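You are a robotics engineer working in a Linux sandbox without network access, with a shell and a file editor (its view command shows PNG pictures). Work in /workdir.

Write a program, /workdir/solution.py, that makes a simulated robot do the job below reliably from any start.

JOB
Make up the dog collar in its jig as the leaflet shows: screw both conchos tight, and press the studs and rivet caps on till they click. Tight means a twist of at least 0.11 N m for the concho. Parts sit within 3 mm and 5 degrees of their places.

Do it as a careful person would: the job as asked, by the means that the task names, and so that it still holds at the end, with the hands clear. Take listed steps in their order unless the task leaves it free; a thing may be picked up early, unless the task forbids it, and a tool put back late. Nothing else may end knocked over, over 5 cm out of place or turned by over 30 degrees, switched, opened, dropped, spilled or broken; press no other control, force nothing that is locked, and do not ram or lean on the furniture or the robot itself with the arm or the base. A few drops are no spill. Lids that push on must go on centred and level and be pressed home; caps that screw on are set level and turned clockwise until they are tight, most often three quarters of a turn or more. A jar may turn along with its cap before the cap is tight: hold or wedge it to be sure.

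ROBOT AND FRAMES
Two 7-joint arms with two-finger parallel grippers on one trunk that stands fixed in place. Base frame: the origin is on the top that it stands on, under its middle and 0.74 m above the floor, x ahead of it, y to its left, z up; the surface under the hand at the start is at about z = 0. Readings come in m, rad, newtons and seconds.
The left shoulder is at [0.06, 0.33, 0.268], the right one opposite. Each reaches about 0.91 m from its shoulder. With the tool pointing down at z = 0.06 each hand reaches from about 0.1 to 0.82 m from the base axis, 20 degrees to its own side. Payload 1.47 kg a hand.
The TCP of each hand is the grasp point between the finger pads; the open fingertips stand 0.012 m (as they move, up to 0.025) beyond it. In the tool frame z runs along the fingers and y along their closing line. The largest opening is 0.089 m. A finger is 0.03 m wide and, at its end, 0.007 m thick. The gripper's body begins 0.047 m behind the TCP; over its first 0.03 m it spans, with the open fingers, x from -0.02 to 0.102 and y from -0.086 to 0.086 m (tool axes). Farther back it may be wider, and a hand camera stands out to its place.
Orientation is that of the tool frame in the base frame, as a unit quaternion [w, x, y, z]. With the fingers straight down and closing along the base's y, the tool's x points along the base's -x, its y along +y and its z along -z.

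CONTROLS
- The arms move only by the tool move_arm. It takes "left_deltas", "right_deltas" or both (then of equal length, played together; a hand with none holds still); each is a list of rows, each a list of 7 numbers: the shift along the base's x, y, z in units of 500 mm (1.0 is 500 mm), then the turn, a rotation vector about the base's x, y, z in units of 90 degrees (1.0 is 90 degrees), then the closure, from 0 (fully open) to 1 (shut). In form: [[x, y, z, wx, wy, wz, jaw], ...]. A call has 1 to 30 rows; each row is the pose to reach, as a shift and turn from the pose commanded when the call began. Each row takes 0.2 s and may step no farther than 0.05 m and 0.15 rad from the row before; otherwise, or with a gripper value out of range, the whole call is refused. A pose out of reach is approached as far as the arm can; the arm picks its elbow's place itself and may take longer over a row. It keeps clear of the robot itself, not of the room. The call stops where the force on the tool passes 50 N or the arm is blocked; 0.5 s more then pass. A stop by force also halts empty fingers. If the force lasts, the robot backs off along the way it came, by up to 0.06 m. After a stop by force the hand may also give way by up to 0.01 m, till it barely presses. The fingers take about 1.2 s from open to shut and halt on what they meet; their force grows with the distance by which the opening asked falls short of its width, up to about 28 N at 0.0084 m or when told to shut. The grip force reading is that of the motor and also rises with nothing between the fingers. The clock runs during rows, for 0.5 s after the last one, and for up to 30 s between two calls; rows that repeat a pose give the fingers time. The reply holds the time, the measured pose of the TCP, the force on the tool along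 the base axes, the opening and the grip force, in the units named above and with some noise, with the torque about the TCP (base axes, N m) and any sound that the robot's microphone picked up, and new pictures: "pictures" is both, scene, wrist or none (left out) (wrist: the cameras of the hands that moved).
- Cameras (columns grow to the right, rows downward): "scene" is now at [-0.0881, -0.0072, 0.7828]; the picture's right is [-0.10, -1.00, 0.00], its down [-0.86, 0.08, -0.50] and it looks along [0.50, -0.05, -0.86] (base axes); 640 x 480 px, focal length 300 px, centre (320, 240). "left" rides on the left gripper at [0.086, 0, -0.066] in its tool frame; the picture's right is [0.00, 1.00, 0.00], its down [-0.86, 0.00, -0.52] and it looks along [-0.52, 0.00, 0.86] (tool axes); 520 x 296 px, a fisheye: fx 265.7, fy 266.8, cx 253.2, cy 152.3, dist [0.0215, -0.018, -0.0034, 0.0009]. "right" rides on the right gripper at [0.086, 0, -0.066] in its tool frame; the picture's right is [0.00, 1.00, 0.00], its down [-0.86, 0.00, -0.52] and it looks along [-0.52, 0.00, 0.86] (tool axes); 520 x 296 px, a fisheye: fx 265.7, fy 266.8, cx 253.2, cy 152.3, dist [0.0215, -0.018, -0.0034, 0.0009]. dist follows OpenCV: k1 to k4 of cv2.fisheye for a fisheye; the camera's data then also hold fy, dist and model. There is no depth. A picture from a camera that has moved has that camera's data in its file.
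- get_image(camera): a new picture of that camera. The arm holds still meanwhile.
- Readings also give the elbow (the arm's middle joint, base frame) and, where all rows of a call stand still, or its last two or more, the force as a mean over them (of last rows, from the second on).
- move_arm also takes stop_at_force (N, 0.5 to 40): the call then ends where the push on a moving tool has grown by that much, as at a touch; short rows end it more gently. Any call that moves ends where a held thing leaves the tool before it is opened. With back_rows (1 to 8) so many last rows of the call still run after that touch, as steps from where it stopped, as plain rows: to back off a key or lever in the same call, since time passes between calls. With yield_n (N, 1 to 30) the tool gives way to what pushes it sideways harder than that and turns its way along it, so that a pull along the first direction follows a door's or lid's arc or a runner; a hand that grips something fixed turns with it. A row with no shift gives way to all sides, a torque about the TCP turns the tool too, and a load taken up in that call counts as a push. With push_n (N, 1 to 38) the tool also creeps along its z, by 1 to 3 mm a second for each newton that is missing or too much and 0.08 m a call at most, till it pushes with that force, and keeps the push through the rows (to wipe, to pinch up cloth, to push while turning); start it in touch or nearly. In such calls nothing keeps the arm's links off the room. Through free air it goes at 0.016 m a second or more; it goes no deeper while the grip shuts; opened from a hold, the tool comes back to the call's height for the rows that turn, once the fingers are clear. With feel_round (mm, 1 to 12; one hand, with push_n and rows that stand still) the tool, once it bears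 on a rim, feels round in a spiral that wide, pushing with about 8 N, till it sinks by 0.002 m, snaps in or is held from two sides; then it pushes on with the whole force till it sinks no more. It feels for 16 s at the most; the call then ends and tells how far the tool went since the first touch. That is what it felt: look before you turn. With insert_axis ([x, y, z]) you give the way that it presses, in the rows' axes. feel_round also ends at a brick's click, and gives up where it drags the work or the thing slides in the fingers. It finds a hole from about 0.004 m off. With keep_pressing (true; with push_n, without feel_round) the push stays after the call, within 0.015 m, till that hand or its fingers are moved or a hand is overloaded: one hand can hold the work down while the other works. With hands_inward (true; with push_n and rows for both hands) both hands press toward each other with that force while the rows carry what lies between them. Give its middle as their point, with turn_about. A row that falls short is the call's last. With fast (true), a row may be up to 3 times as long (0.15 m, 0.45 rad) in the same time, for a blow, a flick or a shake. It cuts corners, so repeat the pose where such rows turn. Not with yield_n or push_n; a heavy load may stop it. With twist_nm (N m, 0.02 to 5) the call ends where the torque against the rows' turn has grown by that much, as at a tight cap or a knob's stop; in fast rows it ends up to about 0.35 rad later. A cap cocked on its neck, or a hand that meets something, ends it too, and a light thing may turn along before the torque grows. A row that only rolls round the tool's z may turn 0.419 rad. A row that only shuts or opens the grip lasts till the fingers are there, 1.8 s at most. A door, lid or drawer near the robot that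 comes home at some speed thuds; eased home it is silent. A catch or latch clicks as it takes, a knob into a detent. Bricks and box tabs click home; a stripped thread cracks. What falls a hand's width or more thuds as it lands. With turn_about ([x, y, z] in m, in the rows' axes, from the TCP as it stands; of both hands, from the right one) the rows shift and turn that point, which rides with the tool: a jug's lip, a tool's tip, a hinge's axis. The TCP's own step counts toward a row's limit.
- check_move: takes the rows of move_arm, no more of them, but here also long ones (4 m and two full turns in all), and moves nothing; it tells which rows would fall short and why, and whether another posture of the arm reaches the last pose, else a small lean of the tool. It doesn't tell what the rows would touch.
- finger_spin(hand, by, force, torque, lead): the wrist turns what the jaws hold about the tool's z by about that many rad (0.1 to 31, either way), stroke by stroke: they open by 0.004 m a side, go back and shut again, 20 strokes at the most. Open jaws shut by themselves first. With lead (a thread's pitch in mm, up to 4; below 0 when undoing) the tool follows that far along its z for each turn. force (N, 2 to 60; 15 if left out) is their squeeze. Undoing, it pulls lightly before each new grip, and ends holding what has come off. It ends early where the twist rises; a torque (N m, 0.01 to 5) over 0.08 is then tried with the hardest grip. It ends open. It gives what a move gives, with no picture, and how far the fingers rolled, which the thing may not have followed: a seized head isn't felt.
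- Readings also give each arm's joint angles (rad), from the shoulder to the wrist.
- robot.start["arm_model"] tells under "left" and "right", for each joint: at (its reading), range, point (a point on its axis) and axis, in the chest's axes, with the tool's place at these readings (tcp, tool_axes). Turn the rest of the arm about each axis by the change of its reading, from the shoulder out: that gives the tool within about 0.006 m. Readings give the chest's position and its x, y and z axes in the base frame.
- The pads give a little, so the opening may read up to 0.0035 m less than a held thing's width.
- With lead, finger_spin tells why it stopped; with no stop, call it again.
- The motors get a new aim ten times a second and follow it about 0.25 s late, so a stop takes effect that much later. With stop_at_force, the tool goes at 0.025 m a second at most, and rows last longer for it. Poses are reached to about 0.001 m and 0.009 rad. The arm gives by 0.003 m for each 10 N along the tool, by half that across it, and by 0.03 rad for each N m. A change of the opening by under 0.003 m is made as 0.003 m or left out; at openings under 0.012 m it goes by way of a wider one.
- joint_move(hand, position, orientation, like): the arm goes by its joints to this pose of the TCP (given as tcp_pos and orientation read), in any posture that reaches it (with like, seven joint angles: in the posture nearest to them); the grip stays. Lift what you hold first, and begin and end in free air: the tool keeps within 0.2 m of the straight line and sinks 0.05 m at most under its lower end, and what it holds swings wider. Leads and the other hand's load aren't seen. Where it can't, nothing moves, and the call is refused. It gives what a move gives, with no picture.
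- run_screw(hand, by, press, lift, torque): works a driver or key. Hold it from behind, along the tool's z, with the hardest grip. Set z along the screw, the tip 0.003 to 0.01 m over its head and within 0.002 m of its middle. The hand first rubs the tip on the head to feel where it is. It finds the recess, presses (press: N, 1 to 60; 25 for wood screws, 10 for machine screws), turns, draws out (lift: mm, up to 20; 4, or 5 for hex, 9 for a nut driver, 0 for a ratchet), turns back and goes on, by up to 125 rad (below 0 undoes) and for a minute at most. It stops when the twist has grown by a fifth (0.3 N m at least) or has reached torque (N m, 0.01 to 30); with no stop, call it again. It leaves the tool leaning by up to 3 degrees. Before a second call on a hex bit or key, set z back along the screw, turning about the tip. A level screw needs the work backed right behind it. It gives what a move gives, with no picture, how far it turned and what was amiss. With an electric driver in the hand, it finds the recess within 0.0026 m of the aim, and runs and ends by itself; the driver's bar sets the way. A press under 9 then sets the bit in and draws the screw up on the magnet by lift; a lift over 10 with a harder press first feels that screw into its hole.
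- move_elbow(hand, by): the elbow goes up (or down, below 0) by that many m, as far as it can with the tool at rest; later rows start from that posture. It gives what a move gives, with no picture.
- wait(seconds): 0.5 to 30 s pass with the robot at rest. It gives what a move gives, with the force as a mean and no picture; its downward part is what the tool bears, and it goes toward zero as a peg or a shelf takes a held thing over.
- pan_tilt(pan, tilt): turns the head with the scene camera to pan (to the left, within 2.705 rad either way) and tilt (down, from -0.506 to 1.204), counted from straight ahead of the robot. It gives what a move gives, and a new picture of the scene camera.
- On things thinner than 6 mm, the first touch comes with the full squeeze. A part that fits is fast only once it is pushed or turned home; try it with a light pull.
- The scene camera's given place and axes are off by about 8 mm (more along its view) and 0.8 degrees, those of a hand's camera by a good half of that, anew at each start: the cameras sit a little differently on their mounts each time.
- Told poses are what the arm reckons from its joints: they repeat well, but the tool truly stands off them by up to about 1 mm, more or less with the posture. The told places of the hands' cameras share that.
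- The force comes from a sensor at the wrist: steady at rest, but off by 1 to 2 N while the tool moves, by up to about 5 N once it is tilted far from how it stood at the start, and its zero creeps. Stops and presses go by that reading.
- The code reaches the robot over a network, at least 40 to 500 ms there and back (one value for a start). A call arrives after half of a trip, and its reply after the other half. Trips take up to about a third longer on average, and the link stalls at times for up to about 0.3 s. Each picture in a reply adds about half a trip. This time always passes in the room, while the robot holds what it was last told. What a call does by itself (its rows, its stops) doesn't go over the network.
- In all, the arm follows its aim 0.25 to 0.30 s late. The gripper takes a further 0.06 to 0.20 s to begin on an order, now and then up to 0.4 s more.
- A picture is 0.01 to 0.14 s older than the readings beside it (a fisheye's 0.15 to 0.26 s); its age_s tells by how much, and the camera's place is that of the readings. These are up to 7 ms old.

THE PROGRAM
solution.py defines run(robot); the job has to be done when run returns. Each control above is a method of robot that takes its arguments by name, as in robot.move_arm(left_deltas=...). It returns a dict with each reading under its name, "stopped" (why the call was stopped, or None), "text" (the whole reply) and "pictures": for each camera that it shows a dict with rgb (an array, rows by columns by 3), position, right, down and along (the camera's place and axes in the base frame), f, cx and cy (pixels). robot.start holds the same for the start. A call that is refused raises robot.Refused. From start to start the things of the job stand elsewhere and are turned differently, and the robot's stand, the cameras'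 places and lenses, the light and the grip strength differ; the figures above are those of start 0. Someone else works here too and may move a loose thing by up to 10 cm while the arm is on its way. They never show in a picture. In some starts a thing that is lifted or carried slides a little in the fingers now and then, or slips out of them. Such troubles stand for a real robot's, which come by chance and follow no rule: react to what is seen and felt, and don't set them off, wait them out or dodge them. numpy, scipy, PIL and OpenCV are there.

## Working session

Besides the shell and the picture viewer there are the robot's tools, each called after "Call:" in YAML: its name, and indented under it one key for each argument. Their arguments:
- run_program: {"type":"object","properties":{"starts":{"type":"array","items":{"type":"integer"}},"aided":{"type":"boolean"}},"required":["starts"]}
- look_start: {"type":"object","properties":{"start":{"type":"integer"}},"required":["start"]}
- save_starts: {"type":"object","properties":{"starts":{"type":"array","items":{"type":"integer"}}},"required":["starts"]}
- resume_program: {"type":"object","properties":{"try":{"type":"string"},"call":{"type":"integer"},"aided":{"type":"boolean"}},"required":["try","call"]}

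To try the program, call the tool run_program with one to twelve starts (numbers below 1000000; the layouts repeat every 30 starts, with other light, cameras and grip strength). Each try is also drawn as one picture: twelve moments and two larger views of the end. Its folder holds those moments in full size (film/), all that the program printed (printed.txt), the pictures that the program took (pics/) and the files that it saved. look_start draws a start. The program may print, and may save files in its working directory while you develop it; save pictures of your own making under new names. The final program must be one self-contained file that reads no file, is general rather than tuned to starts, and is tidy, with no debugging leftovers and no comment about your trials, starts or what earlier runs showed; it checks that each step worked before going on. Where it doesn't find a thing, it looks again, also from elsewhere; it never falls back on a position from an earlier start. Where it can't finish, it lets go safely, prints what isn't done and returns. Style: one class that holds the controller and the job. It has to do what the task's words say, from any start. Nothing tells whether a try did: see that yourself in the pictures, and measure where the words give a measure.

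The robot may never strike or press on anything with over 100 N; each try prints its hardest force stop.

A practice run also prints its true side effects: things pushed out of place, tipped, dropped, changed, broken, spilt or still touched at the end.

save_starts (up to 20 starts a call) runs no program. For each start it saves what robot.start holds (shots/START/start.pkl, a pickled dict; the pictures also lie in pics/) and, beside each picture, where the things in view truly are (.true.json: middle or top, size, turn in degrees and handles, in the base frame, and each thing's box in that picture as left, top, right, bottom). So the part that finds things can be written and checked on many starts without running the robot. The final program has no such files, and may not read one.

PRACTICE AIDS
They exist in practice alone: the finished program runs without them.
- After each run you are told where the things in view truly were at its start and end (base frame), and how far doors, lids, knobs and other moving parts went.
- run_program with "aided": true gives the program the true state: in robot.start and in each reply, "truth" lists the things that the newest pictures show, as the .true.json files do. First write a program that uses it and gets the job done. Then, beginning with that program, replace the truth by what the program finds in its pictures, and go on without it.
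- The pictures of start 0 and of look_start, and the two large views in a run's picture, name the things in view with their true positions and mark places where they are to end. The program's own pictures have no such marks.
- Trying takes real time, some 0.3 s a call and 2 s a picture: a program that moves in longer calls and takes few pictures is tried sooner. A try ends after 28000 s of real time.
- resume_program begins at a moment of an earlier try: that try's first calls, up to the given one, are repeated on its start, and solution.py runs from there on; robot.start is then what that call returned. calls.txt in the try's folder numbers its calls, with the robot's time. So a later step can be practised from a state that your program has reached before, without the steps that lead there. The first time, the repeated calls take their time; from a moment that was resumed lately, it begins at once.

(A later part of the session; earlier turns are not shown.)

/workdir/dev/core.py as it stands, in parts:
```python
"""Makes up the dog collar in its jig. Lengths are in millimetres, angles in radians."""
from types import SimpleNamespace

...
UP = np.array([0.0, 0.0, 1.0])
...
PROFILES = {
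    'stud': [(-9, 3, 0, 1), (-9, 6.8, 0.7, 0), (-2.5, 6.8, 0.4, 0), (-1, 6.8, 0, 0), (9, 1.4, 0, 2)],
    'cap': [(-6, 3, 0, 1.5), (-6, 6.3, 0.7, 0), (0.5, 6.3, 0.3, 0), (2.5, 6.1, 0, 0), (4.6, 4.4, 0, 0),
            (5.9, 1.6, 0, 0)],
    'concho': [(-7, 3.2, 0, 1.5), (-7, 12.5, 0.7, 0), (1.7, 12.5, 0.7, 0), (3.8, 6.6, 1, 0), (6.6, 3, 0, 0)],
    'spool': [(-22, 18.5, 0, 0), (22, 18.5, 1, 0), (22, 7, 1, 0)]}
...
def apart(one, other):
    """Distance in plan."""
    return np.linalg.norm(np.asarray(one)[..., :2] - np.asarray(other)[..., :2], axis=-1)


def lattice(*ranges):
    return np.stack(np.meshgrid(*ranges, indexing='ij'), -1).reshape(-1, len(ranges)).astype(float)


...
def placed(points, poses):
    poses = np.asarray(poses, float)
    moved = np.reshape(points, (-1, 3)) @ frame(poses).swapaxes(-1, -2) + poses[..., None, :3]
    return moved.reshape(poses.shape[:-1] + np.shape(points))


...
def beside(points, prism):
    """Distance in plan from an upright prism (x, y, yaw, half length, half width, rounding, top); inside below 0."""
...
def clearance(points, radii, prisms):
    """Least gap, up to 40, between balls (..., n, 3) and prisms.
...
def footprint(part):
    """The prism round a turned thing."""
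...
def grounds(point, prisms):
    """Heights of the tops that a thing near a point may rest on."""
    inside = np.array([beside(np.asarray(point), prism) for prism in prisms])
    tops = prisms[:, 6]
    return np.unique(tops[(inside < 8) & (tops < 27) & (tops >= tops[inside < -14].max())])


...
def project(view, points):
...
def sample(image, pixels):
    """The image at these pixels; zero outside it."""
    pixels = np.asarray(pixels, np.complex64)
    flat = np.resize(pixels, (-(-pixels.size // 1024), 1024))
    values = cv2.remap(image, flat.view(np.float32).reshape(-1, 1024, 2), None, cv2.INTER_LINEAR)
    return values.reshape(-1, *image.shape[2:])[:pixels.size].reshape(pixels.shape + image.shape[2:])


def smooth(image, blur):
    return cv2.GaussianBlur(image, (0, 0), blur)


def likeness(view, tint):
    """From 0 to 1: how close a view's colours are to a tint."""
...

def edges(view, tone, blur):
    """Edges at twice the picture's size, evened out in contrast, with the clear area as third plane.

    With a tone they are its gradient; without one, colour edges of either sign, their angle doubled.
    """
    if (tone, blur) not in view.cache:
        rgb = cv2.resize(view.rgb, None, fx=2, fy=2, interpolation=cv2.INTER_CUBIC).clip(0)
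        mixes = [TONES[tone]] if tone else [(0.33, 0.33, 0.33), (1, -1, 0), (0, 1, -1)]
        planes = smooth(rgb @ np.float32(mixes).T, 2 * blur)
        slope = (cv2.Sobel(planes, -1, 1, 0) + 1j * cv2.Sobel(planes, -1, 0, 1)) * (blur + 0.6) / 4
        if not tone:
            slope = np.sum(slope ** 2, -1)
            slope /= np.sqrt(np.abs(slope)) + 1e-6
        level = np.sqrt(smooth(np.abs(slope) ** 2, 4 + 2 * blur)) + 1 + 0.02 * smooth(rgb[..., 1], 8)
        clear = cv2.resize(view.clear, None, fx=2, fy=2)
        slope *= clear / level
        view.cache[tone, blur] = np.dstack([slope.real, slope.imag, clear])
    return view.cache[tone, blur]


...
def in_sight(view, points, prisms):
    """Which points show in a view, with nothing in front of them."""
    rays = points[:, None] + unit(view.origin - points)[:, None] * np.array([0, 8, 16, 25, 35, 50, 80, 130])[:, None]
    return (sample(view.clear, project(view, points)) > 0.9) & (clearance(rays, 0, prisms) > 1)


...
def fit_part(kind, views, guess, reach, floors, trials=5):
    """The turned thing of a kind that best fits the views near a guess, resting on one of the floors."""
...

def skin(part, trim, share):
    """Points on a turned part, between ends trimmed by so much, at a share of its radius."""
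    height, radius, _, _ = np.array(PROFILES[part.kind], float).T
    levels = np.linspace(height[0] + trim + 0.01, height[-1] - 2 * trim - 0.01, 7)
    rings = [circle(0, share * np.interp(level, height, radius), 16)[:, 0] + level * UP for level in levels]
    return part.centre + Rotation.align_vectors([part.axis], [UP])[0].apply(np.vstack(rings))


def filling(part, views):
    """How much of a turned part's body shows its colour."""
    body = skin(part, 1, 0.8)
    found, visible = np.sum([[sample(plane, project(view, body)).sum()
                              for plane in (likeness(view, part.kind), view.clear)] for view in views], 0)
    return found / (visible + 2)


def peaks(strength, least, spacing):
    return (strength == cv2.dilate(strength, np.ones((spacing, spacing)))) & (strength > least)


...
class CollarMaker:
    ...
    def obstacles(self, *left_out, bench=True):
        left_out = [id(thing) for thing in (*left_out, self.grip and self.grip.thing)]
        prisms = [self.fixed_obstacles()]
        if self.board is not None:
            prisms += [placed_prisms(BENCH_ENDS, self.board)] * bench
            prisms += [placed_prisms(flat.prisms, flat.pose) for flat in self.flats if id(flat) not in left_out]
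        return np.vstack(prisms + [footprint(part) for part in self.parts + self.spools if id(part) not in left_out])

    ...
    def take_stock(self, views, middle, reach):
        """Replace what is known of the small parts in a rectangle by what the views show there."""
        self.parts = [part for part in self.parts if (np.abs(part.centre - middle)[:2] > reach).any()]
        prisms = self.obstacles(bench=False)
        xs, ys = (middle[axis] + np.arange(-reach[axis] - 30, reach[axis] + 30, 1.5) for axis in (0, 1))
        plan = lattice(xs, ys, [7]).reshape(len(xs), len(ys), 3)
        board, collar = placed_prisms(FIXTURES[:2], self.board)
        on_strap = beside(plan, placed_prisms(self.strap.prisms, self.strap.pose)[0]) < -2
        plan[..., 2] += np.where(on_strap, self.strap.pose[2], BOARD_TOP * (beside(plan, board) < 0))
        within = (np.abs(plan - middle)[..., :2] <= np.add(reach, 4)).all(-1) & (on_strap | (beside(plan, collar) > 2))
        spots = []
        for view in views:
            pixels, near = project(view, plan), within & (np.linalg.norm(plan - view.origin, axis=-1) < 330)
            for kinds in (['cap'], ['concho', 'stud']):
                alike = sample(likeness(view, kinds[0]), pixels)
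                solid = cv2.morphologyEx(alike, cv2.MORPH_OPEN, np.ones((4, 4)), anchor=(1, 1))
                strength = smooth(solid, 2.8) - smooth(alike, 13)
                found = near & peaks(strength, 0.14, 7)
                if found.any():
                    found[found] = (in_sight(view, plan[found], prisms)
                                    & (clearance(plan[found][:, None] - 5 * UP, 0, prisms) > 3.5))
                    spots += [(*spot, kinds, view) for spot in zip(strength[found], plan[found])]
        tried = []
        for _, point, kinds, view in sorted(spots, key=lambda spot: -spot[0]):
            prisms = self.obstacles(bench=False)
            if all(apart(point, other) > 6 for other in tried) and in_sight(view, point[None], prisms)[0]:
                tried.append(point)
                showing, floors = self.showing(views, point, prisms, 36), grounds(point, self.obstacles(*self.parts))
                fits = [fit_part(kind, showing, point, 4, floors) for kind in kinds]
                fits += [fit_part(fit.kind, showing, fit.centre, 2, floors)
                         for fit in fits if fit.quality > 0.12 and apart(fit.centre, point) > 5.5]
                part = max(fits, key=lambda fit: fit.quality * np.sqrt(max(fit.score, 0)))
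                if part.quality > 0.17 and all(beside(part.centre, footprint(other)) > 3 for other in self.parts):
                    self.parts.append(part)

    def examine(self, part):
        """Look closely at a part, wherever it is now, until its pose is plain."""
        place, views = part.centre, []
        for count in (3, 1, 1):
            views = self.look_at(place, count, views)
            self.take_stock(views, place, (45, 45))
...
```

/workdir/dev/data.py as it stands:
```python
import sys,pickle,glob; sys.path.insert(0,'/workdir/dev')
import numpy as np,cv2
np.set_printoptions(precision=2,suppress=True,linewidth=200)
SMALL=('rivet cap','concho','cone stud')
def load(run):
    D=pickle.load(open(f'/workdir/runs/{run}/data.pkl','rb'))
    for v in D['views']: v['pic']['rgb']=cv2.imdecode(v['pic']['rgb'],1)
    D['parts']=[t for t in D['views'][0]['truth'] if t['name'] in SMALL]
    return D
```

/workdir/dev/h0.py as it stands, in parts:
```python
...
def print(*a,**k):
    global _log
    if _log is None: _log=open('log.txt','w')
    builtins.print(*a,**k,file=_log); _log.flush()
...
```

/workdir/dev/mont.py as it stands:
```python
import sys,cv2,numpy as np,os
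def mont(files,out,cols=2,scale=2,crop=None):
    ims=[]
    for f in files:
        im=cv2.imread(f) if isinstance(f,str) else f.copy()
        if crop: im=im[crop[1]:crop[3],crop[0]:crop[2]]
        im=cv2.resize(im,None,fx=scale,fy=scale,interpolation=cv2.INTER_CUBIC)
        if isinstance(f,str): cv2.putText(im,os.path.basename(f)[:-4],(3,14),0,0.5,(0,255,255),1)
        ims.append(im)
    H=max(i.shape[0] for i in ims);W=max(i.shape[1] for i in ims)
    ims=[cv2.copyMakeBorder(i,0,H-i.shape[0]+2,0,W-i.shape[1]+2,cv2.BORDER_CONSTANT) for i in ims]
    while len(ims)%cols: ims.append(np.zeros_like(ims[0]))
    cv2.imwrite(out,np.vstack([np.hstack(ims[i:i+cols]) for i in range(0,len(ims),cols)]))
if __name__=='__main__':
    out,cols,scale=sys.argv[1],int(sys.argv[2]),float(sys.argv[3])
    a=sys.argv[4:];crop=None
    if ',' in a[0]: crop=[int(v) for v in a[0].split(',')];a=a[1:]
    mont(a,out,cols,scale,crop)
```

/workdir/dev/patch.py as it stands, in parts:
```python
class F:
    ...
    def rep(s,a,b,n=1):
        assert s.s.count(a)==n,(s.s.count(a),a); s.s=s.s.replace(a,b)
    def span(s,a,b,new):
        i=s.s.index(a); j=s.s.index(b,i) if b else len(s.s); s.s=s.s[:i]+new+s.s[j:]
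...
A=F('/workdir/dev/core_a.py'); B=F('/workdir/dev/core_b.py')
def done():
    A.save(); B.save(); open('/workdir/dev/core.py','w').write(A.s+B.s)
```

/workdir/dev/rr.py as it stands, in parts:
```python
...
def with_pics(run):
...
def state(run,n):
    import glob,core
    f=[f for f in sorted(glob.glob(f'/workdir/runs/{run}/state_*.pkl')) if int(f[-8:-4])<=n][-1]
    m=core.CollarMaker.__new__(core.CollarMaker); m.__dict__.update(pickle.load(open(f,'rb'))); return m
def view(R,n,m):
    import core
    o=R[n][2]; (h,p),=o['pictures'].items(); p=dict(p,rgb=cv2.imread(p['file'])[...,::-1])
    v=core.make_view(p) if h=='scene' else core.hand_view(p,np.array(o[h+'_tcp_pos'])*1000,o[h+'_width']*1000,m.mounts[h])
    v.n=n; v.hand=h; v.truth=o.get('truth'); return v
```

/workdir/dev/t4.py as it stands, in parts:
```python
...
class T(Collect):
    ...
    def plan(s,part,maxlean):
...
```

```bash
cd /workdir/dev; cat rr.py; cat look.py; cat cols.py; cat replay.py; cat sum.py; ls /workdir; ls /workdir/runs 2>/dev/null | tail -40
```

```text
"""dev: read records"""
import pickle,sys,numpy as np,cv2
np.set_printoptions(precision=1,suppress=True,linewidth=200)
def load(run):
    out={}
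    with open(f'/workdir/runs/{run}/rec.pkl','rb') as f:
        while True:
            try: n,name,kw,o=pickle.load(f); out[n]=(name,kw,o)
            except EOFError: return out
def hand_of(kw): return kw.get('hand') or ('left' if 'left_deltas' in kw else 'right')
def line(n,name,kw,o):
    h=hand_of(kw)
    if 'refused' in o: return f'{n} {name} REFUSED'
    rows=kw.get(h+'_deltas'); opt={k:v for k,v in kw.items() if k not in(h+'_deltas','hand','position','orientation','like')}
    d=f'{len(rows)}r{np.array(rows[-1][:3])*500}' if rows else ''
    odd=[l[:70] for l in o['text'].split('\n') if not l.startswith(('time','left','right','chest','head','truth','picture'))]
    return f"{n} {o['time']:.1f} {h[0]} {name[:5]} {d} {opt or ''} p{np.array(o[h+'_tcp_pos'])*1000} F{np.array(o[h+'_wrist_force'])} w{o[h+'_width']*1000:.1f} g{o[h+'_gripper_force']} {' | '.join(odd)}".replace('  ',' ').replace('[ ','[')
if __name__=='__main__':
    R=load(sys.argv[1])
    for r in sys.argv[2:]:
        a,b=map(int,r.split('-'))
        for n in range(a,b+1):
            if n in R: print(line(n,*R[n]))
        print()
def with_pics(run):
    import glob,os
    R=load(run); fs=sorted(glob.glob(f'/workdir/runs/{run}/pics/*.png'),key=lambda f:int(os.path.basename(f).split('_')[0]))
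    fs=[f for f in fs if not os.path.basename(f).startswith('000_')]
    ns=[(n,c) for n in sorted(R)[1:] for c in R[n][2].get('pictures',{})]
    fs=fs[len(fs)-len(ns):]
    for (n,c),f in zip(ns,fs):
        assert c in os.path.basename(f); R[n][2]['pictures'][c]['file']=f
    return R
def state(run,n):
    import glob,core
    f=[f for f in sorted(glob.glob(f'/workdir/runs/{run}/state_*.pkl')) if int(f[-8:-4])<=n][-1]
    m=core.CollarMaker.__new__(core.CollarMaker); m.__dict__.update(pickle.load(open(f,'rb'))); return m
def view(R,n,m):
    import core
    o=R[n][2]; (h,p),=o['pictures'].items(); p=dict(p,rgb=cv2.imread(p['file'])[...,::-1])
    v=core.make_view(p) if h=='scene' else core.hand_view(p,np.array(o[h+'_tcp_pos'])*1000,o[h+'_width']*1000,m.mounts[h])
    v.n=n; v.hand=h; v.truth=o.get('truth'); return v
"""dev: crops of a point in a run's pictures: look.py RUN x y z from to"""
from rr import *
from core import *
from mont import mont
run=sys.argv[1]; P=np.array(sys.argv[2:5],float); a,b=map(int,sys.argv[5:7]); kind=sys.argv[7] if len(sys.argv)>7 else 'stud'
R=with_pics(run); ims=[]; m=state(run,max(a,42))
for n in range(a,b+1):
    if n in R and R[n][2].get('pictures') and 'scene' not in R[n][2]['pictures']:
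        v=view(R,n,m); px=project(v,P); d=np.linalg.norm(v.origin-P)
        if d<340 and sample(v.clear,np.array([px]))[0]>0.5:
            h=int(28*266/d); c=(float(px.real),float(px.imag))
            im=cv2.resize(cv2.getRectSubPix(v.rgb,(2*h,2*h),c)[...,::-1].astype(np.uint8),(160,160),interpolation=cv2.INTER_CUBIC)
            lk=cv2.resize(cv2.getRectSubPix(likeness(v,kind).astype(np.float32),(2*h,2*h),c),(160,160))
            im=np.vstack([im,np.dstack([lk*255]*3).astype(np.uint8)]); cv2.putText(im,f'{n} {v.hand[0]} d{d:.0f}',(2,12),0,0.45,(0,255,255)); ims.append(im)
            print(n,np.median(cv2.getRectSubPix(v.rgb,(5,5),c).reshape(-1,3),0),end=' ')
ims=ims[:16]; ims+=[ims[0]*0]*(-len(ims)%8)
cv2.imwrite('/workdir/dev/out.png',np.vstack([np.hstack(ims[i:i+8]) for i in range(0,len(ims),8)]))
from rr import *
from core import *
import glob,os
np.set_printoptions(precision=2,suppress=True,linewidth=200)
KIND={'rivet cap':'cap','concho':'concho','cone stud':'stud'}
def lr(c): c=np.asarray(c,float); return np.log((c[...,[0,2]]+2)/(c[...,[1]]+2))
for d in sorted(glob.glob('/workdir/runs/01[4569]_*')):
    run=os.path.basename(d)
    if len(glob.glob(d+'/state_*'))<2: continue
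    R=with_pics(run); n1=int(sorted(glob.glob(d+'/state_*'))[1][-8:-4]); m=state(run,n1)
    for hand in HANDS:
        V=[view(R,n,m) for n in range(1,n1+1) if hand in R[n][2].get('pictures',{})]
        def med(pts,vs=V):
            out=[]
            for v in vs:
                px=project(v,pts); ok=sample(v.clear,px)>0.9; out.append(sample(v.rgb,px)[ok&(np.linalg.norm(pts-v.origin,axis=1)<330)])
            out=np.vstack(out); return np.median(lr(out),0) if len(out) else np.array([9,9])
        board=med(placed(lattice([-25,-15,30,45],np.arange(-300,300,10),[12]),m.board))
        pv=np.array([med(placed(lattice([-25,-15,30,45],np.arange(-300,300,10),[12]),m.board),[v]) for v in V]).std(0)
        mat=med(placed(lattice([135,150,165],np.arange(-250,300,10),[0]),m.board))
        strap=med(placed(lattice([73,93],np.arange(-190,190,10),[25.5]),m.board))
        st=[med(skin(p,1,0.6)) for p in m.parts if p.kind=='stud']; st=np.array([s for s in st if s[0]<9])
        print(run[4:],hand[0],'board',board,'sd',pv,'mat-b',mat-board,'strap-b',strap-board,'stud',np.median(st,0),'stud-b',np.median(st,0)-board)
"""dev: replay a record's replies through the present code: replay.py RUN from to"""
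from rr import *
import core,wrap,time,resource,cProfile,pstats,os
class Refused(Exception): pass
class Fake:
    Refused=Refused
    def __init__(s,R,n,last): s.R=R; s.n=n; s.last=last; s.start=s.out(n); s.truth=[]; s.forces=[]
    def out(s,n):
        o=dict(s.R[n][2])
        if 'refused' in o: raise Refused(o['refused'])
        if n and o.get('pictures'): o['pictures']={c:dict(p,rgb=cv2.imread(p['file'])[...,::-1]) for c,p in o['pictures'].items()}
        if o.get('truth') and o.get('pictures'): s.truth=o['truth']
        return o
    def __getattr__(s,name):
        def call(**kw):
            s.n+=1
            if s.n>s.last or s.n not in s.R: raise SystemExit
            if s.R[s.n][0]!=name: print('DIVERGED',s.n,name,s.R[s.n][0]); raise SystemExit
            return s.out(s.n)
        return call
def replay(run,a,b):
    R=with_pics(run); os.makedirs('/tmp/rp',exist_ok=True); os.chdir('/tmp/rp')
    wrap.LOG[0]=sys.stdout; wrap.CFG.clear(); wrap.spy('fit_drawings'); wrap.spy('fit_mount')
    r=Fake(R,a,b)
    if a:
        m=wrap.Dev.__new__(wrap.Dev); m.__dict__.update(pickle.load(open(f'/workdir/runs/{run}/state_{a:04d}.pkl','rb'))); m.robot=r; m.state=r.start; m.resumed=True; m.faults=(RuntimeError,Refused)
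    else: m=wrap.Dev(r)
    try: m.run()
    except SystemExit: pass
    return m
if __name__=='__main__':
    p=cProfile.Profile(); p.enable()
    replay(sys.argv[1],int(sys.argv[2]),int(sys.argv[3]))
    p.disable()
    if len(sys.argv)>4: pstats.Stats(p).sort_stats('cumtime').print_stats(int(sys.argv[4]))
    print('cpu',time.process_time(),'MB',resource.getrusage(0).ru_maxrss/1024)
"""dev: summary of runs: sum.py PREFIX"""
import glob,sys,re,os,pickle,numpy as np
from rr import load
for d in sorted(glob.glob(f'/workdir/runs/{sys.argv[1]}*')):
    L=open(d+'/log.txt').read().split('\n'); print('#',os.path.basename(d),[l for l in L if l.startswith('END')])
    print('  gauges',*[l.split()[2] for l in L if l.startswith(' gauged')],'| felt calls',*[l.split()[4] for l in L if l.startswith(' felt')],'| goes',sum(l.startswith('==') for l in L),'spins',sum('finger_spin' in l for l in L))
    for l in L:
        if l.startswith(('!!',' NUDGE','   REFUSED','Traceback')) or 'thud' in l or 'crack' in l or 'blocked' in l or 'out of reach' in l: print('  ',re.sub(' +',' ',l)[:170])
        if l.startswith(' examined') and 'err' in l:
            e=np.array(re.search(r'err \[(.*)\]',l).group(1).split(),float); t=re.findall(r'tilt (\d+)',l)
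            if np.linalg.norm(e)>2.6 or abs(int(t[0])-int(t[1]))>15: print('   MISFIT',re.sub(' +',' ',l)[9:170])
dev
pics
runs
shots
solution.py
start0
view
007_start4
008_start18
009_start18
010_start18
011_start59
012_start30
012_start32
012_start33
012_start34
012_start37
012_start40
012_start42
012_start46
012_start47
012_start51
012_start57
012_start58
013_start33
013_start57
013_start59
014_start18
014_start9
015_start18
015_start19
015_start21
015_start7
016_start72
016_start77
016_start83
016_start89
017_start72
018_start83
019_start102
019_start107
019_start60
019_start68
019_start71
019_start76
019_start87
019_start88
```

```bash
cd /workdir/dev; ./py look.py 019_start87 377 -349 9 0 900; echo; ./py cols.py; cat wrap.py
```

```text
38 [106.2  86.7  71.5] 40 [94.5 79.6 72.1] 42 [138.7 119.7 107.3] 234 [169.6 130.6  97.3] 236 [85.  74.3 68.6] 238 [114.9  96.4  82.9] 244 [156.8 134.5 117.8] 246 [127.6 100.4  80.1] 248 [127.7 105.   86.4] 488 [105.4  87.6  72. ] 492 [104.9  91.8  82.1] 494 [90.4 75.7 63. ] 539 [180.4 164.1 157.8] 541 [99.5 86.4 75.4] 543 [98.  82.6 68.7] 546 [113.3  93.7  80.8] 677 [104.1  85.4  71.1] 679 [110.8  91.5  75.9] 681 [140.9 120.6 103.2] 699 [92.  76.8 63.9] 701 [99.8 83.4 72.3] 703 [104.8  86.3  71.6] 721 [103.5  84.2  71.3] 723 [103.6  85.8  75.8] 725 [152.7 137.4 122.4] 727 [109.   92.9  77.5] 729 [99.7 83.9 73.6] 731 [152.8 117.5  88.4] 733 [183.5 144.1 108.6] 735 [123.9 106.7  86.9] 737 [126.4 106.   86.6] 739 [100.7  88.9  82. ] 741 [126.6  97.3  73.9] 743 [164.5 126.3  95.5] 745 [193.1 156.5 125.1] 747 [111.2  90.3  75.5] 749 [111.2  91.2  77. ] 767 [93.7 79.7 66.3] 769 [91.7 78.7 69.2] 771 [146.2 124.9 109.6] 789 [100.7  82.6  70.7] 791 [94.4 81.3 72.9] 793 [123.7 101.4  81.2] 811 [104.3  82.7  66. ] 813 [92.5 80.1 68.7] 815 [147.6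 131.1 119. ] 833 [108.8  90.   77.7] 835 [95.7 81.9 73.7] 837 [103.1  84.3  67.5] 855 [98.  80.8 64.7] 857 [104.   87.3  75.5] 859 [150.  136.  128.1] 877 [106.4  83.6  71.1] 879 [103.6  85.3  71.6] 881 [112.7  95.   82.1] 899 [94.  73.8 58.8] 
start18 l board [-0.21  0.18] sd [2.89 2.77] mat-b [ 0.11 -0.39] strap-b [ 0.72 -0.87] stud [ 0.09 -0.1 ] stud-b [ 0.3  -0.28]
start18 r board [-0.22  0.18] sd [2.9  2.77] mat-b [ 0.11 -0.39] strap-b [ 0.67 -0.84] stud [ 0.07 -0.06] stud-b [ 0.3  -0.24]
start9 l board [-0.24  0.16] sd [2.9  2.78] mat-b [ 0.12 -0.41] strap-b [ 0.72 -0.88] stud [ 0.07 -0.12] stud-b [ 0.31 -0.29]
start9 r board [-0.22  0.18] sd [2.9  2.77] mat-b [ 0.12 -0.39] strap-b [ 0.68 -0.82] stud [ 0.06 -0.05] stud-b [ 0.28 -0.23]
start18 l board [-0.21  0.18] sd [2.89 2.77] mat-b [ 0.11 -0.39] strap-b [ 0.71 -0.87] stud [ 0.09 -0.09] stud-b [ 0.3  -0.27]
start18 r board [-0.22  0.18] sd [2.9  2.77] mat-b [ 0.11 -0.39] strap-b [ 0.68 -0.84] stud [ 0.08 -0.06] stud-b [ 0.3  -0.24]
start19 l board [-0.24  0.18] sd [2.9  2.77] mat-b [ 0.12 -0.39] strap-b [ 0.71 -0.86] stud [ 0.08 -0.1 ] stud-b [ 0.32 -0.28]
start19 r board [-0.26  0.19] sd [2.91 2.77] mat-b [ 0.13 -0.42] strap-b [ 0.69 -0.86] stud [ 0.08 -0.13] stud-b [ 0.34 -0.32]
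start72 l board [-0.31  0.22] sd [2.93 2.76] mat-b [ 0.11 -0.38] strap-b [ 0.7  -0.83] stud [ 0.   -0.06] stud-b [ 0.31 -0.28]
start72 r board [-0.3   0.25] sd [2.92 2.75] mat-b [ 0.11 -0.38] strap-b [ 0.66 -0.8 ] stud [ 0.01 -0.02] stud-b [ 0.31 -0.26]
start77 l board [-0.22  0.19] sd [2.9  2.77] mat-b [ 0.12 -0.38] strap-b [ 0.7  -0.85] stud [ 0.09 -0.11] stud-b [ 0.31 -0.3 ]
start77 r board [-0.26  0.23] sd [2.91 2.76] mat-b [ 0.12 -0.39] strap-b [ 0.67 -0.81] stud [ 0.05 -0.05] stud-b [ 0.31 -0.28]
start83 l board [-0.27  0.21] sd [2.91 2.76] mat-b [ 0.12 -0.39] strap-b [ 0.72 -0.86] stud [ 0.04 -0.09] stud-b [ 0.31 -0.3 ]
start83 r board [-0.24  0.18] sd [2.9  2.77] mat-b [ 0.11 -0.38] strap-b [ 0.67 -0.8 ] stud [ 0.06 -0.07] stud-b [ 0.29 -0.25]
start89 l board [-0.29  0.24] sd [2.92 2.75] mat-b [ 0.12 -0.38] strap-b [ 0.71 -0.84] stud [ 0.02 -0.05] stud-b [ 0.31 -0.3 ]
start89 r board [-0.24  0.24] sd [2.91 2.75] mat-b [ 0.11 -0.39] strap-b [ 0.67 -0.82] stud [ 0.08 -0.1 ] stud-b [ 0.33 -0.34]
start102 l board [-0.28  0.18] sd [2.92 2.77] mat-b [ 0.12 -0.39] strap-b [ 0.72 -0.87] stud [ 0.05 -0.11] stud-b [ 0.33 -0.29]
start102 r board [-0.29  0.19] sd [2.92 2.77] mat-b [ 0.11 -0.38] strap-b [ 0.68 -0.8 ] stud [ 0.01 -0.06] stud-b [ 0.3  -0.25]
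start107 l board [-0.27  0.2 ] sd [2.91 2.77] mat-b [ 0.12 -0.4 ] strap-b [ 0.72 -0.86] stud [ 0.05 -0.11] stud-b [ 0.32 -0.31]
start107 r board [-0.27  0.2 ] sd [2.91 2.77] mat-b [ 0.12 -0.39] strap-b [ 0.68 -0.82] stud [ 0.04 -0.06] stud-b [ 0.3  -0.25]
start60 l board [-0.31  0.29] sd [2.93 2.73] mat-b [ 0.12 -0.37] strap-b [ 0.72 -0.84] stud [ 0.02 -0.01] stud-b [ 0.33 -0.3 ]
start60 r board [-0.29  0.26] sd [2.92 2.75] mat-b [ 0.12 -0.39] strap-b [ 0.68 -0.8 ] stud [ 0.03 -0.02] stud-b [ 0.31 -0.28]
start68 l board [-0.28  0.23] sd [2.92 2.76] mat-b [ 0.12 -0.38] strap-b [ 0.71 -0.85] stud [ 0.04 -0.05] stud-b [ 0.32 -0.28]
start68 r board [-0.21  0.19] sd [2.89 2.77] mat-b [ 0.11 -0.39] strap-b [ 0.67 -0.81] stud [ 0.09 -0.08] stud-b [ 0.3  -0.27]
start71 l board [-0.25  0.15] sd [2.91 2.78] mat-b [ 0.12 -0.4 ] strap-b [ 0.71 -0.85] stud [ 0.08 -0.18] stud-b [ 0.33 -0.33]
start71 r board [-0.24  0.15] sd [2.9  2.78] mat-b [ 0.11 -0.39] strap-b [ 0.66 -0.82] stud [ 0.07 -0.16] stud-b [ 0.31 -0.31]
start76 l board [-0.27  0.2 ] sd [2.91 2.77] mat-b [ 0.12 -0.4 ] strap-b [ 0.71 -0.86] stud [ 0.04 -0.1 ] stud-b [ 0.31 -0.3 ]
start76 r board [-0.26  0.19] sd [2.91 2.77] mat-b [ 0.11 -0.39] strap-b [ 0.67 -0.82] stud [ 0.04 -0.05] stud-b [ 0.3  -0.24]
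start87 l board [-0.23  0.2 ] sd [2.9  2.77] mat-b [ 0.11 -0.38] strap-b [ 0.7  -0.85] stud [ 0.08 -0.1 ] stud-b [ 0.31 -0.3 ]
start87 r board [-0.2  0.2] sd [2.89 2.77] mat-b [ 0.12 -0.39] strap-b [ 0.65 -0.81] stud [ 0.09 -0.09] stud-b [ 0.3  -0.29]
start88 l board [-0.29  0.24] sd [2.92 2.75] mat-b [ 0.12 -0.39] strap-b [ 0.72 -0.85] stud [ 0.03 -0.05] stud-b [ 0.32 -0.28]
start88 r board [-0.27  0.23] sd [2.91 2.76] mat-b [ 0.11 -0.38] strap-b [ 0.67 -0.8 ] stud [ 0.03 -0.03] stud-b [ 0.29 -0.26]
"""dev only: runs core with a recorder, a log and saved states"""
import sys,os,pickle,time,traceback,shutil,json
import numpy as np, core
from core import *
np.set_printoptions(precision=1,suppress=True,linewidth=220)
KIND={'rivet cap':'cap','concho':'concho','cone stud':'stud'}
LOG=[None]; BAD=[0]
def log(*a): print(*a,file=LOG[0],flush=True)
class Rec:
    def __init__(s,r,n=0):
        s._r=r; s.start=r.start; s.Refused=r.Refused; s.f=open('rec.pkl','wb'); s.n=n; s.truth=r.start.get('truth') or []; s.last=r.start; s.forces=[]
        s.dump('start',{},r.start)
    def dump(s,name,kw,o):
        o=dict(o)
        if 'pictures' in o: o['pictures']={c:{k:v for k,v in p.items() if k!='rgb'} for c,p in o['pictures'].items()}
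        pickle.dump((s.n,name,kw,o),s.f); s.f.flush()
    def __getattr__(s,name):
        fn=getattr(s._r,name)
        def call(**kw):
            s.n+=1
            try: o=fn(**kw)
            except s.Refused as e:
                s.dump(name,kw,{'refused':str(e)}); log('   REFUSED',s.n,name,e); raise
            if o.get('truth') and o.get('pictures'): s.truth=o['truth']
            s.last=o; s.dump(name,kw,o); s.forces.append(o[('left' if 'left_deltas' in kw else 'right')+'_wrist_force'])
            odd=[l for l in o['text'].split('\n') if not l.startswith(('time','left_','right_','left joints','right joints','chest','head','truth','picture'))]
            if odd and ((o['stopped'] and 'as much as' not in o['text']) or ('heard' in o['text'] and 'heard: snap' not in o['text']) or 'reach' in o['text'] or name=='finger_spin'):
                h=kw.get('hand') or ('left' if 'left_deltas' in kw else 'right')
                log('   .',s.n,name,np.array(o[h+'_tcp_pos'])*1000,o[h+'_wrist_force'],' | '.join(odd)[:230])
            return o
        return call
def show(x):
    if hasattr(x,'axis') and hasattr(x,'centre') and hasattr(x,'kind'):
        return f'<{x.kind} {x.centre} tilt {np.degrees(np.arccos(np.clip(x.axis[2],-1,1))):.0f} az {np.degrees(np.arctan2(x.axis[1],x.axis[0])):.0f} q {getattr(x,"quality",0):.2f} d {getattr(x,"doubt",0):.2f}>'
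    return getattr(x,'name','')
def pose6(p): return f'{p[:3]} {np.degrees(p[3:])}'
class Dev(CollarMaker):
    resumed=False
    def truth_of(s,thing):
        T=s.robot.truth
        if hasattr(thing,'kind'): c=thing.centre; T=[t for t in T if t['name'] in KIND]
        else: c=thing.pose[:3]; T=[t for t in T if thing.name in t['name']]
        if not T: return ''
        t=min(T,key=lambda t:apart(np.array(t['centre'])*1000,c))
        return f"TRUE {KIND.get(t['name'],'')} {np.array(t['centre'])*1000} tilt {t['tilt']} yaw {t['yaw']} err {c-np.array(t['centre'])*1000}"
    def persist(s,step,*things,goes=6):
        if s.resumed and (not things or things[0].done): return True
        if things and CFG.get('only') and things[0].name not in CFG['only']: return True
        def st(*a):
            with open(f'state_{s.robot.n:04d}.pkl','wb') as f: pickle.dump({k:v for k,v in s.__dict__.items() if k not in('robot','state','faults')},f)
            log(f'== {s.robot.n} t={s.state["time"]:.0f} cpu={time.process_time():.0f}',step.__name__,*map(show,a))
            if s.state['time']>CFG.get('time',2600) or BAD[0]>CFG.get('bad',10): log('!! DEV ABORT'); print('DEV ABORT'); raise SystemExit
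            try: return step(*a)
            except s.faults as e:
                BAD[0]+=1
                log('!! SETBACK',s.robot.n,*[f.name for f in traceback.extract_tb(e.__traceback__)][1:],e); raise
        r=super().persist(st,*things,goes=goes)
        if not r: log('!! GAVE UP',*map(show,things))
        if things and things[0].name==CFG.get('until'): raise SystemExit
        return r
    def survey(s):
        r=super().survey(); log(' board',pose6(s.board),'leaflet',pose6(s.leaflet),'mounts',*[np.r_[m[:3],np.degrees(m[3:])] for m in s.mounts.values()])
        for p in s.parts+s.spools: log('  ',show(p))
        return r
    def examine(s,part):
        p=super().examine(part); log(' examined',s.robot.n,show(p),s.truth_of(p)); return p
    def find_flat(s,f):
        r=super().find_flat(f); log(' found',s.robot.n,f.name,pose6(f.pose),s.truth_of(f),'seat',s.on_board(f.seat)[:3]); return r
    def register(s,v):
        b=s.board.copy(); super().register(v); log(' register',s.robot.n,pose6(s.board),'change',pose6(s.board-b))
    def close_on(s,p,a,w):
        try: super().close_on(p,a,w)
        finally: log(' closed',s.robot.n,s.hand,'aim',p,'at',s.pose()[0],'x',np.round(a[:,0],2).tolist(),f'width {s.width():.1f} for {w:.1f}')
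    def feel_onto(s,p,a,above,entered):
        n=s.robot.n; r=super().feel_onto(p,a,above,entered); log(' felt',s.robot.n,r,'calls',s.robot.n-n,'aim',p,'at',s.pose()[0],f'entered<{entered:.1f}','grip',s.grip and s.grip.centre); return r
    def gauge(s,e):
        h=super().gauge(e); log(' gauged',s.robot.n,f'{h-e[2]:.1f}'); return h
    def nudge(s,p):
        log(' NUDGE',s.robot.n,show(p)); super().nudge(p); log(' nudged',s.robot.n,s.pose()[0],show(p))
    def let_go(s):
        g=s.grip; p,a=s.pose(); super().let_go(); log(' let go',s.robot.n,'at',p,f'lean {np.degrees(np.arcsin(a[2,0])):.0f}',show(g.thing),'F',s.state[s.hand+'_wrist_force'])
    def take_part(s,part,post):
        super().take_part(part,post); g=s.grip; log(' holds',g.centre,np.round(g.axis,2).tolist(),'direct',g.direct,f'margin {g.margin}')
    def press(s,post):
        c=s.clicked; s.robot.forces=[]; r=super().press(post); log(' pressed',s.robot.n,r,'covered',post.covered,'early'*c,*[np.array(f) for f in s.robot.forces if f[2]>3]); return r
CFG=json.load(open('/workdir/dev/cfg.json'))
def spy(name):
    f=getattr(core,name)
    def g(*a,**k):
        r=f(*a,**k); 
        if name=='fit_drawings': log('    fit',*[m.tone for m in a[0]],len(a[1]),f'q {r[1]:.2f}','moved',pose6(r[0]-a[2]))
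        if name=='fit_mount': log(f'    mount q {r[2]:.2f}',pose6(r[1]))
        return r
    setattr(core,name,g)
def run(robot):
    LOG[0]=open('log.txt','w'); shutil.copy('/workdir/dev/core.py','core_used.txt'); spy('fit_drawings'); spy('fit_mount')
    if CFG.get('state'):
        m=Dev.__new__(Dev); m.__dict__.update(pickle.load(open(CFG['state'],'rb'))); m.__dict__.setdefault('barred',[]); m.robot=Rec(robot,int(CFG['state'][-8:-4])); m.state=robot.start; m.resumed=True; m.faults=(RuntimeError,robot.Refused)
    else: m=Dev(Rec(robot))
    try: exec(open(CFG['exp']).read(),dict(globals(),m=m)) if CFG.get('exp') else m.run()
    except SystemExit: pass
    except Exception: log(traceback.format_exc()); print(traceback.format_exc()[-600:])
    log('END',m.robot.n,m.state['time'],time.process_time())
```

View /workdir/dev/out.png

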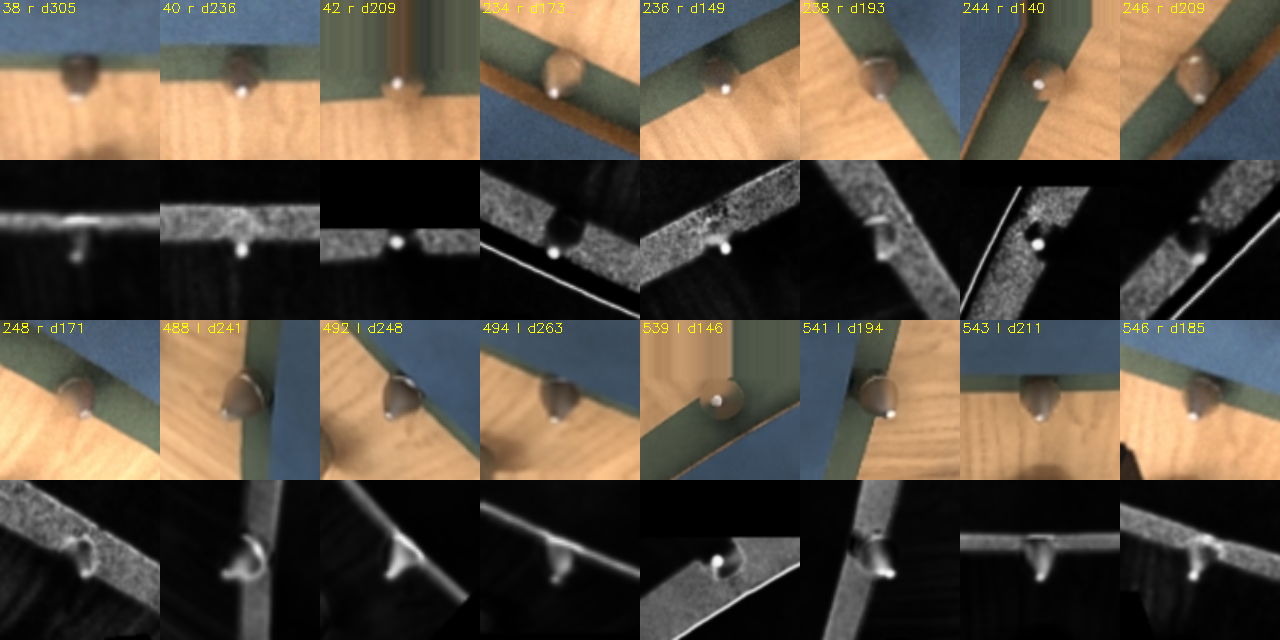

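```bash
cd /workdir/dev; cat dv2.py | head -40; ls ../runs/012_start30 ../runs/019_start87 | head -70 | tr '\n' ' '; cat patch.py; cat py
```

```text
"""dev helpers for core"""
from data import *
from core import *
import core
from mont import mont
RUNS=['011_start59']+[f'012_start{s}' for s in (30,32,33,34,37,40,42,46,47,51,57,58)]
KIND={'rivet cap':'cap','concho':'concho','cone stud':'stud'}
def mv(v,mount=np.zeros(6)):
    h=v['cam']
    if h=='scene': w=make_view(v['pic'])
    else: w=hand_view(v['pic'],np.array(v['state'][h+'_tcp_pos'])*1000,v['state'][h+'_width']*1000,mount)
    w.tag=v['tag']; w.truth=v['truth']; w.hand=h; return w
def board_truth(D): return np.r_[np.array([t['centre'] for t in D['views'][0]['truth'] if t['name']=='tan face strap'][0][:2])*1000-[83,0],0,0,0,0]
def draw(view,segs=None,w=None,scale=2,im=None,col=(0,255,255),mask=False):
    if im is None:
        im=cv2.resize(view.rgb[...,::-1].clip(0,255).astype(np.uint8),None,fx=scale,fy=scale,interpolation=cv2.INTER_CUBIC)
        if mask:
            cs,_=cv2.findContours(cv2.resize(view.clear,None,fx=scale,fy=scale).round().astype(np.uint8),cv2.RETR_LIST,cv2.CHAIN_APPROX_NONE); cv2.drawContours(im,cs,-1,(0,0,255),1)
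    if segs is not None:
        e=(project(view,segs)+0.5+0.5j)*scale-0.5-0.5j
        for k,(a,b) in enumerate(e):
            if w is None or w[k]>0.01:
                if abs(a)<5000 and abs(b)<5000: cv2.line(im,(int(a.real*16),int(a.imag*16)),(int(b.real*16),int(b.imag*16)),col,1,cv2.LINE_AA,4)
    return im
def tent_truth(D):
    for v in [dict(truth=D['start_truth'])]+D['views']:
        for t in v['truth']:
            if 'leaflet' in t['name']: return np.r_[np.array(t['centre'][:2])*1000,0,np.radians(t['yaw']+90),0,0]
../runs/012_start30: calls.txt data.pkl film film.png log.txt pics printed.txt solution.py  ../runs/019_start87: calls.txt core_used.txt film film.png log.txt pics printed.txt rec.pkl solution.py state_0000.pkl state_0042.pkl state_0061.pkl state_0080.pkl state_0113.pkl state_0132.pkl state_0163.pkl state_0182.pkl state_0213.pkl state_0232.pkl state_0241.pkl state_0260.pkl state_0279.pkl state_0311.pkl state_0330.pkl state_0349.pkl state_0380.pkl state_0399.pkl state_0433.pkl state_0454.pkl state_0486.pkl state_0505.pkl state_0537.pkl state_0557.pkl state_0574.pkl state_0594.pkl state_0614.pkl state_0630.pkl state_0659.pkl state_0703.pkl state_0737.pkl state_0749.pkl state_0793.pkl state_0837.pkl state_0881.pkl state_0925.pkl state_0969.pkl state_1013.pkl state_1057.pkl state_1113.pkl state_1157.pkl class F:
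    def __init__(s,p): s.p=p; s.s=open(p).read()
    def rep(s,a,b,n=1):
        assert s.s.count(a)==n,(s.s.count(a),a); s.s=s.s.replace(a,b)
    def span(s,a,b,new):
        i=s.s.index(a); j=s.s.index(b,i) if b else len(s.s); s.s=s.s[:i]+new+s.s[j:]
    def save(s): open(s.p,'w').write(s.s)
A=F('/workdir/dev/core_a.py'); B=F('/workdir/dev/core_b.py')
def done():
    A.save(); B.save(); open('/workdir/dev/core.py','w').write(A.s+B.s)
#!/bin/bash
cd /workdir/dev; OMP_NUM_THREADS=1 OPENBLAS_NUM_THREADS=1 PYTHONPATH=/workdir/dev:$PYTHONPATH exec python3 "$@"
```

```bash
cd /workdir/dev; cat > cases.py <<'E'
"""dev: recorded views for take_stock"""
from rr import *
from core import *
import core,glob,os,re
KIND={'rivet cap':'cap','concho':'concho','cone stud':'stud'}
def runs(pat='01[4569]_*'):
    return [os.path.basename(d) for d in sorted(glob.glob('/workdir/runs/'+pat)) if len(glob.glob(d+'/state_*'))>2 and os.path.exists(d+'/state_0000.pkl')]
def marks(run): return [int(f[-8:-4]) for f in sorted(glob.glob(f'/workdir/runs/{run}/state_*.pkl'))]
def truths(V):
    T=[]
    for v in V:
        for t in v.truth or []:
            if t['name'] in KIND:
                c=np.array(t['centre'])*1000
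                if all(apart(c,o.centre)>3 for o in T): T.append(SimpleNamespace(kind=KIND[t['name']],centre=c,tilt=t['tilt']))
    return T
def views(R,m,a,b): return [view(R,n,m) for n in range(a,b+1) if n in R and R[n][2].get('pictures') and 'scene' not in R[n][2]['pictures']]
def survey_case(run):
    R=with_pics(run); n1=marks(run)[1]; m=state(run,n1); V=views(R,m,1,n1); return R,m,V,truths(V)
def tilt(p): return np.degrees(np.arccos(np.clip(p.axis[2],-1,1)))
E
cat > gl.py <<'E'
from cases import *
def glints(view):
    pale=view.rgb.min(-1)
    return np.clip(smooth(pale,0.7)/(smooth(pale,3)+5)-1,0,1)*likeness(view,'stud')
ims=[]
for run in ['019_start87','014_start18','019_start88']:
    R,m,V,T=survey_case(run)
    for t in T:
        if t.kind=='stud': 
            P=t.centre+[0,0,9]
            print(run,t.centre,t.tilt,[(int(np.linalg.norm(v.origin-P)),round(float(sample(cv2.dilate(glints(v),np.ones((3,3))),project(v,P[None]))[0]),2)) for v in V if np.linalg.norm(v.origin-P)<330 and sample(v.clear,project(v,P[None]))[0]>.9] if t.tilt<20 else '')
    if run=='019_start87':
        for v in V[-3:]: ims.append(np.hstack([v.rgb[...,::-1].astype(np.uint8),np.dstack([np.clip(glints(v)*600,0,255)]*3).astype(np.uint8)]))
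cv2.imwrite('out.png',np.vstack(ims))
E
./py gl.py
```

```text
019_start87 [315. 343.   7.] 90 
019_start87 [459. 156.   7.] 90 
019_start87 [502. 252.   7.] 90 
019_start87 [ 377. -349.    9.] 0 [(298, 0.18), (227, 0.54), (200, 0.71)]
019_start87 [ 418. -317.   19.] 90 
019_start87 [ 343. -221.   19.] 90 
014_start18 [320. 239.  19.] 90 
014_start18 [413.  84.   9.] 0 [(234, 0.41), (308, 0.25), (293, 0.35), (311, 0.28), (253, 0.3), (205, 0.78), (329, 0.37)]
014_start18 [315. -45.  19.] 90 
014_start18 [ 288. -270.   21.] 0 [(305, 0.61), (322, 0.43), (282, 0.97), (275, 0.41), (270, 0.87), (213, 0.93)]
014_start18 [ 259. -279.   19.] 90 
014_start18 [ 412. -272.    7.] 90 
019_start88 [466.  87.   7.] 90 
019_start88 [336. 133.  19.] 90 
019_start88 [ 411. -360.   19.] 90 
019_start88 [ 340. -392.   19.] 90 
019_start88 [ 298. -453.    7.] 90 
019_start88 [315. 245.   7.] 90 
```

View /workdir/dev/out.png

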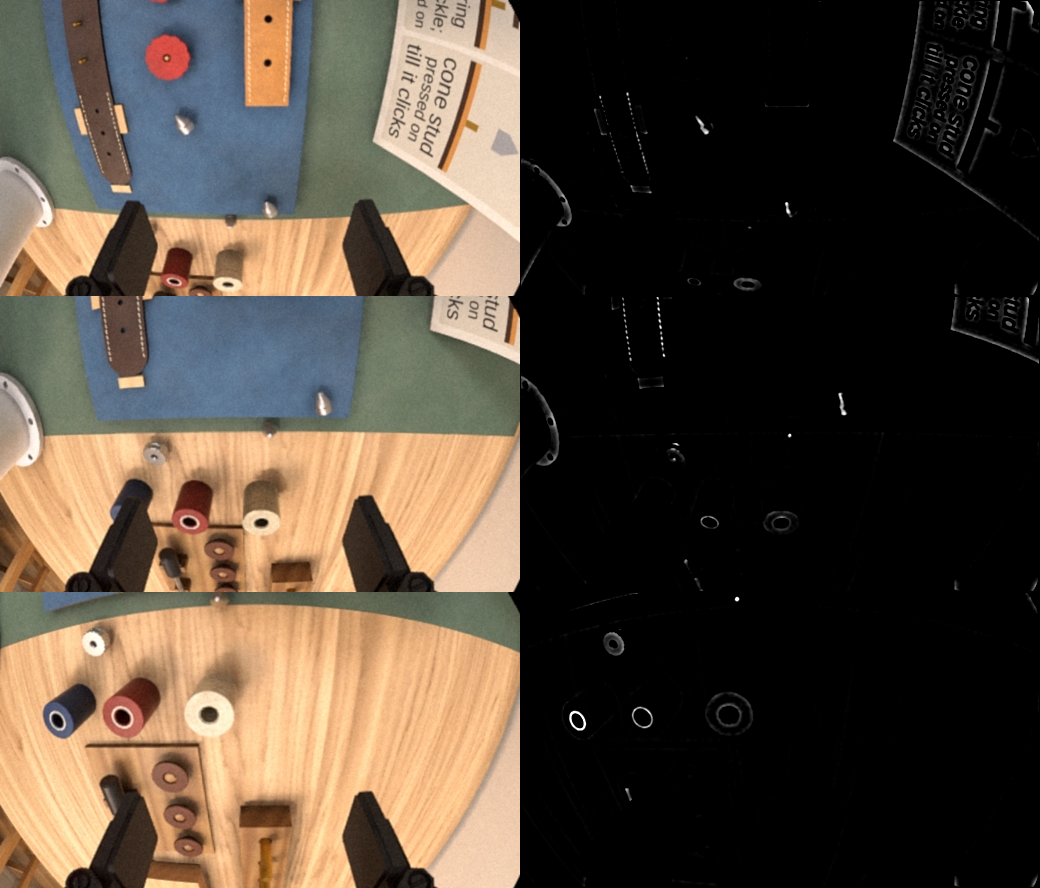

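```bash
cd /workdir/dev; cp core.py core_old.py; cat > p1.py <<'E'
from patch import *
A.rep('''def edges(view, tone, blur):''','''def glints(view):
    """From 0 to 1: small white spots. A stud on its base mirrors the bench, and only its tip shines."""
    if 'glints' not in view.cache:
        pale = view.rgb.min(-1)
        view.cache['glints'] = np.clip(smooth(pale, 0.7) / (smooth(pale, 3) + 5) - 1, 0, 1) * likeness(view, 'stud')
    return view.cache['glints']


def edges(view, tone, blur):''')
A.span('def filling(part, views):','def peaks(','''def filling(part, views):
    """How much of a turned part's body shows its colour, or how well an upright stud's tip shines."""
    body = skin(part, 1, 0.8)
    found, visible = np.sum([[sample(plane, project(view, body)).sum()
                              for plane in (likeness(view, part.kind), view.clear)] for view in views], 0)
    tip = part.centre + PROFILES['stud'][-1][0] * part.axis + lattice([-0.8, 0, 0.8], [-0.8, 0, 0.8], [0])
    shine = np.mean([sample(glints(view), project(view, tip)).max() for view in views])
    return max(found / (visible + 2), min(shine, 0.5) * (part.kind == 'stud' and part.axis[2] > 0.9))


''')
B.span('''        spots = []
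        for view in views:''','''    def examine(''','''        spots = []
        for view in views:
            pixels, near = project(view, plan), within & (np.linalg.norm(plan - view.origin, axis=-1) < 330)
            cues = {('stud',): (0.14 * sample(glints(view), project(view, plan + 11 * UP)), 0.03)}
            for kinds in (('cap',), ('concho', 'stud')):
                alike = sample(likeness(view, kinds[0]), pixels)
                solid = cv2.morphologyEx(alike, cv2.MORPH_OPEN, np.ones((4, 4)), anchor=(1, 1))
                cues[kinds] = smooth(solid, 2.8) - smooth(alike, 13), 0.14
            for kinds, (strength, least) in cues.items():
                found = near & peaks(strength, least, 7)
                if found.any():
                    found[found] = (in_sight(view, plan[found], prisms)
                                    & (clearance(plan[found][:, None] - 5 * UP, 0, prisms) > 3.5))
                    spots += [(*spot, kinds, view) for spot in zip(strength[found], plan[found])]
        tried = []
        for _, point, kinds, view in sorted(spots, key=lambda spot: -spot[0]):
            prisms = self.obstacles(*[part for part in self.parts if part.quality < 0.3], bench=False)
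            if (all(apart(point, other) > 6 or kinds != others for other, others in tried)
                    and in_sight(view, point[None], prisms)[0]):
                tried.append((point, kinds))
                showing, floors = self.showing(views, point, prisms, 36), grounds(point, self.obstacles(*self.parts))
                fits = [fit_part(kind, showing, point, 4, floors) for kind in kinds]
                fits += [fit_part(fit.kind, showing, fit.centre, 2, floors)
                         for fit in fits if fit.quality > 0.12 and apart(fit.centre, point) > 5.5]
                part = max(fits, key=merit)
                rivals = [beside(part.centre, footprint(other)) < 3 for other in self.parts]
                if part.quality > 0.17 and all(merit(part) > merit(other) for other in compress(self.parts, rivals)):
                    self.parts = [*compress(self.parts, np.logical_not(rivals)), part]

''')
A.rep('from types import SimpleNamespace','from itertools import compress\nfrom types import SimpleNamespace')
A.rep('def skin(part, trim, share):','''def merit(part):
    return part.quality * np.sqrt(max(part.score, 0))


def skin(part, trim, share):''')
done()
E
./py p1.py; cat > stock.py <<'E'
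"""dev: survey recall: stock.py module run..."""
from cases import *
import importlib,time
mod=importlib.import_module(sys.argv[1])
for run in (sys.argv[2:] or runs()):
    R,m,V,T=survey_case(run); m.__class__=mod.CollarMaker; m.parts=[]; m.grip=None
    t=time.process_time(); m.take_stock(V,placed([50,0,0],m.board),(240,480)); t=time.process_time()-t
    out=[]
    for tr in T:
        p=min(m.parts,key=lambda p:apart(p.centre,tr.centre))
        if apart(p.centre,tr.centre)>5 or p.kind!=tr.kind: out.append(f'MISS {tr.kind} {tr.centre} t{tr.tilt} near {p.kind} {apart(p.centre,tr.centre):.0f}')
        elif p.quality<0.3 or (tr.tilt<10 and tr.kind=='stud'): out.append(f'{p.kind} t{tr.tilt}/{tilt(p):.0f} q{p.quality:.2f}')
    for p in m.parts:
        if min(apart(p.centre,tr.centre) for tr in T)>5: out.append(f'GHOST {p.kind} {p.centre} t{tilt(p):.0f} q{p.quality:.2f}')
    print(run,len(T),f'{t:.0f}s',' | '.join(out),flush=True)
E
(./py stock.py core_old > /tmp/s_old.txt 2>&1 &) ; ./py stock.py core > /tmp/s_new.txt 2>&1; sleep 5; cat /tmp/s_old.txt; echo; cat /tmp/s_new.txt
```

```text
Still running in the background as job /tmp/bash_jobs.1000/33a6495eaef3 (pid 6921).
```

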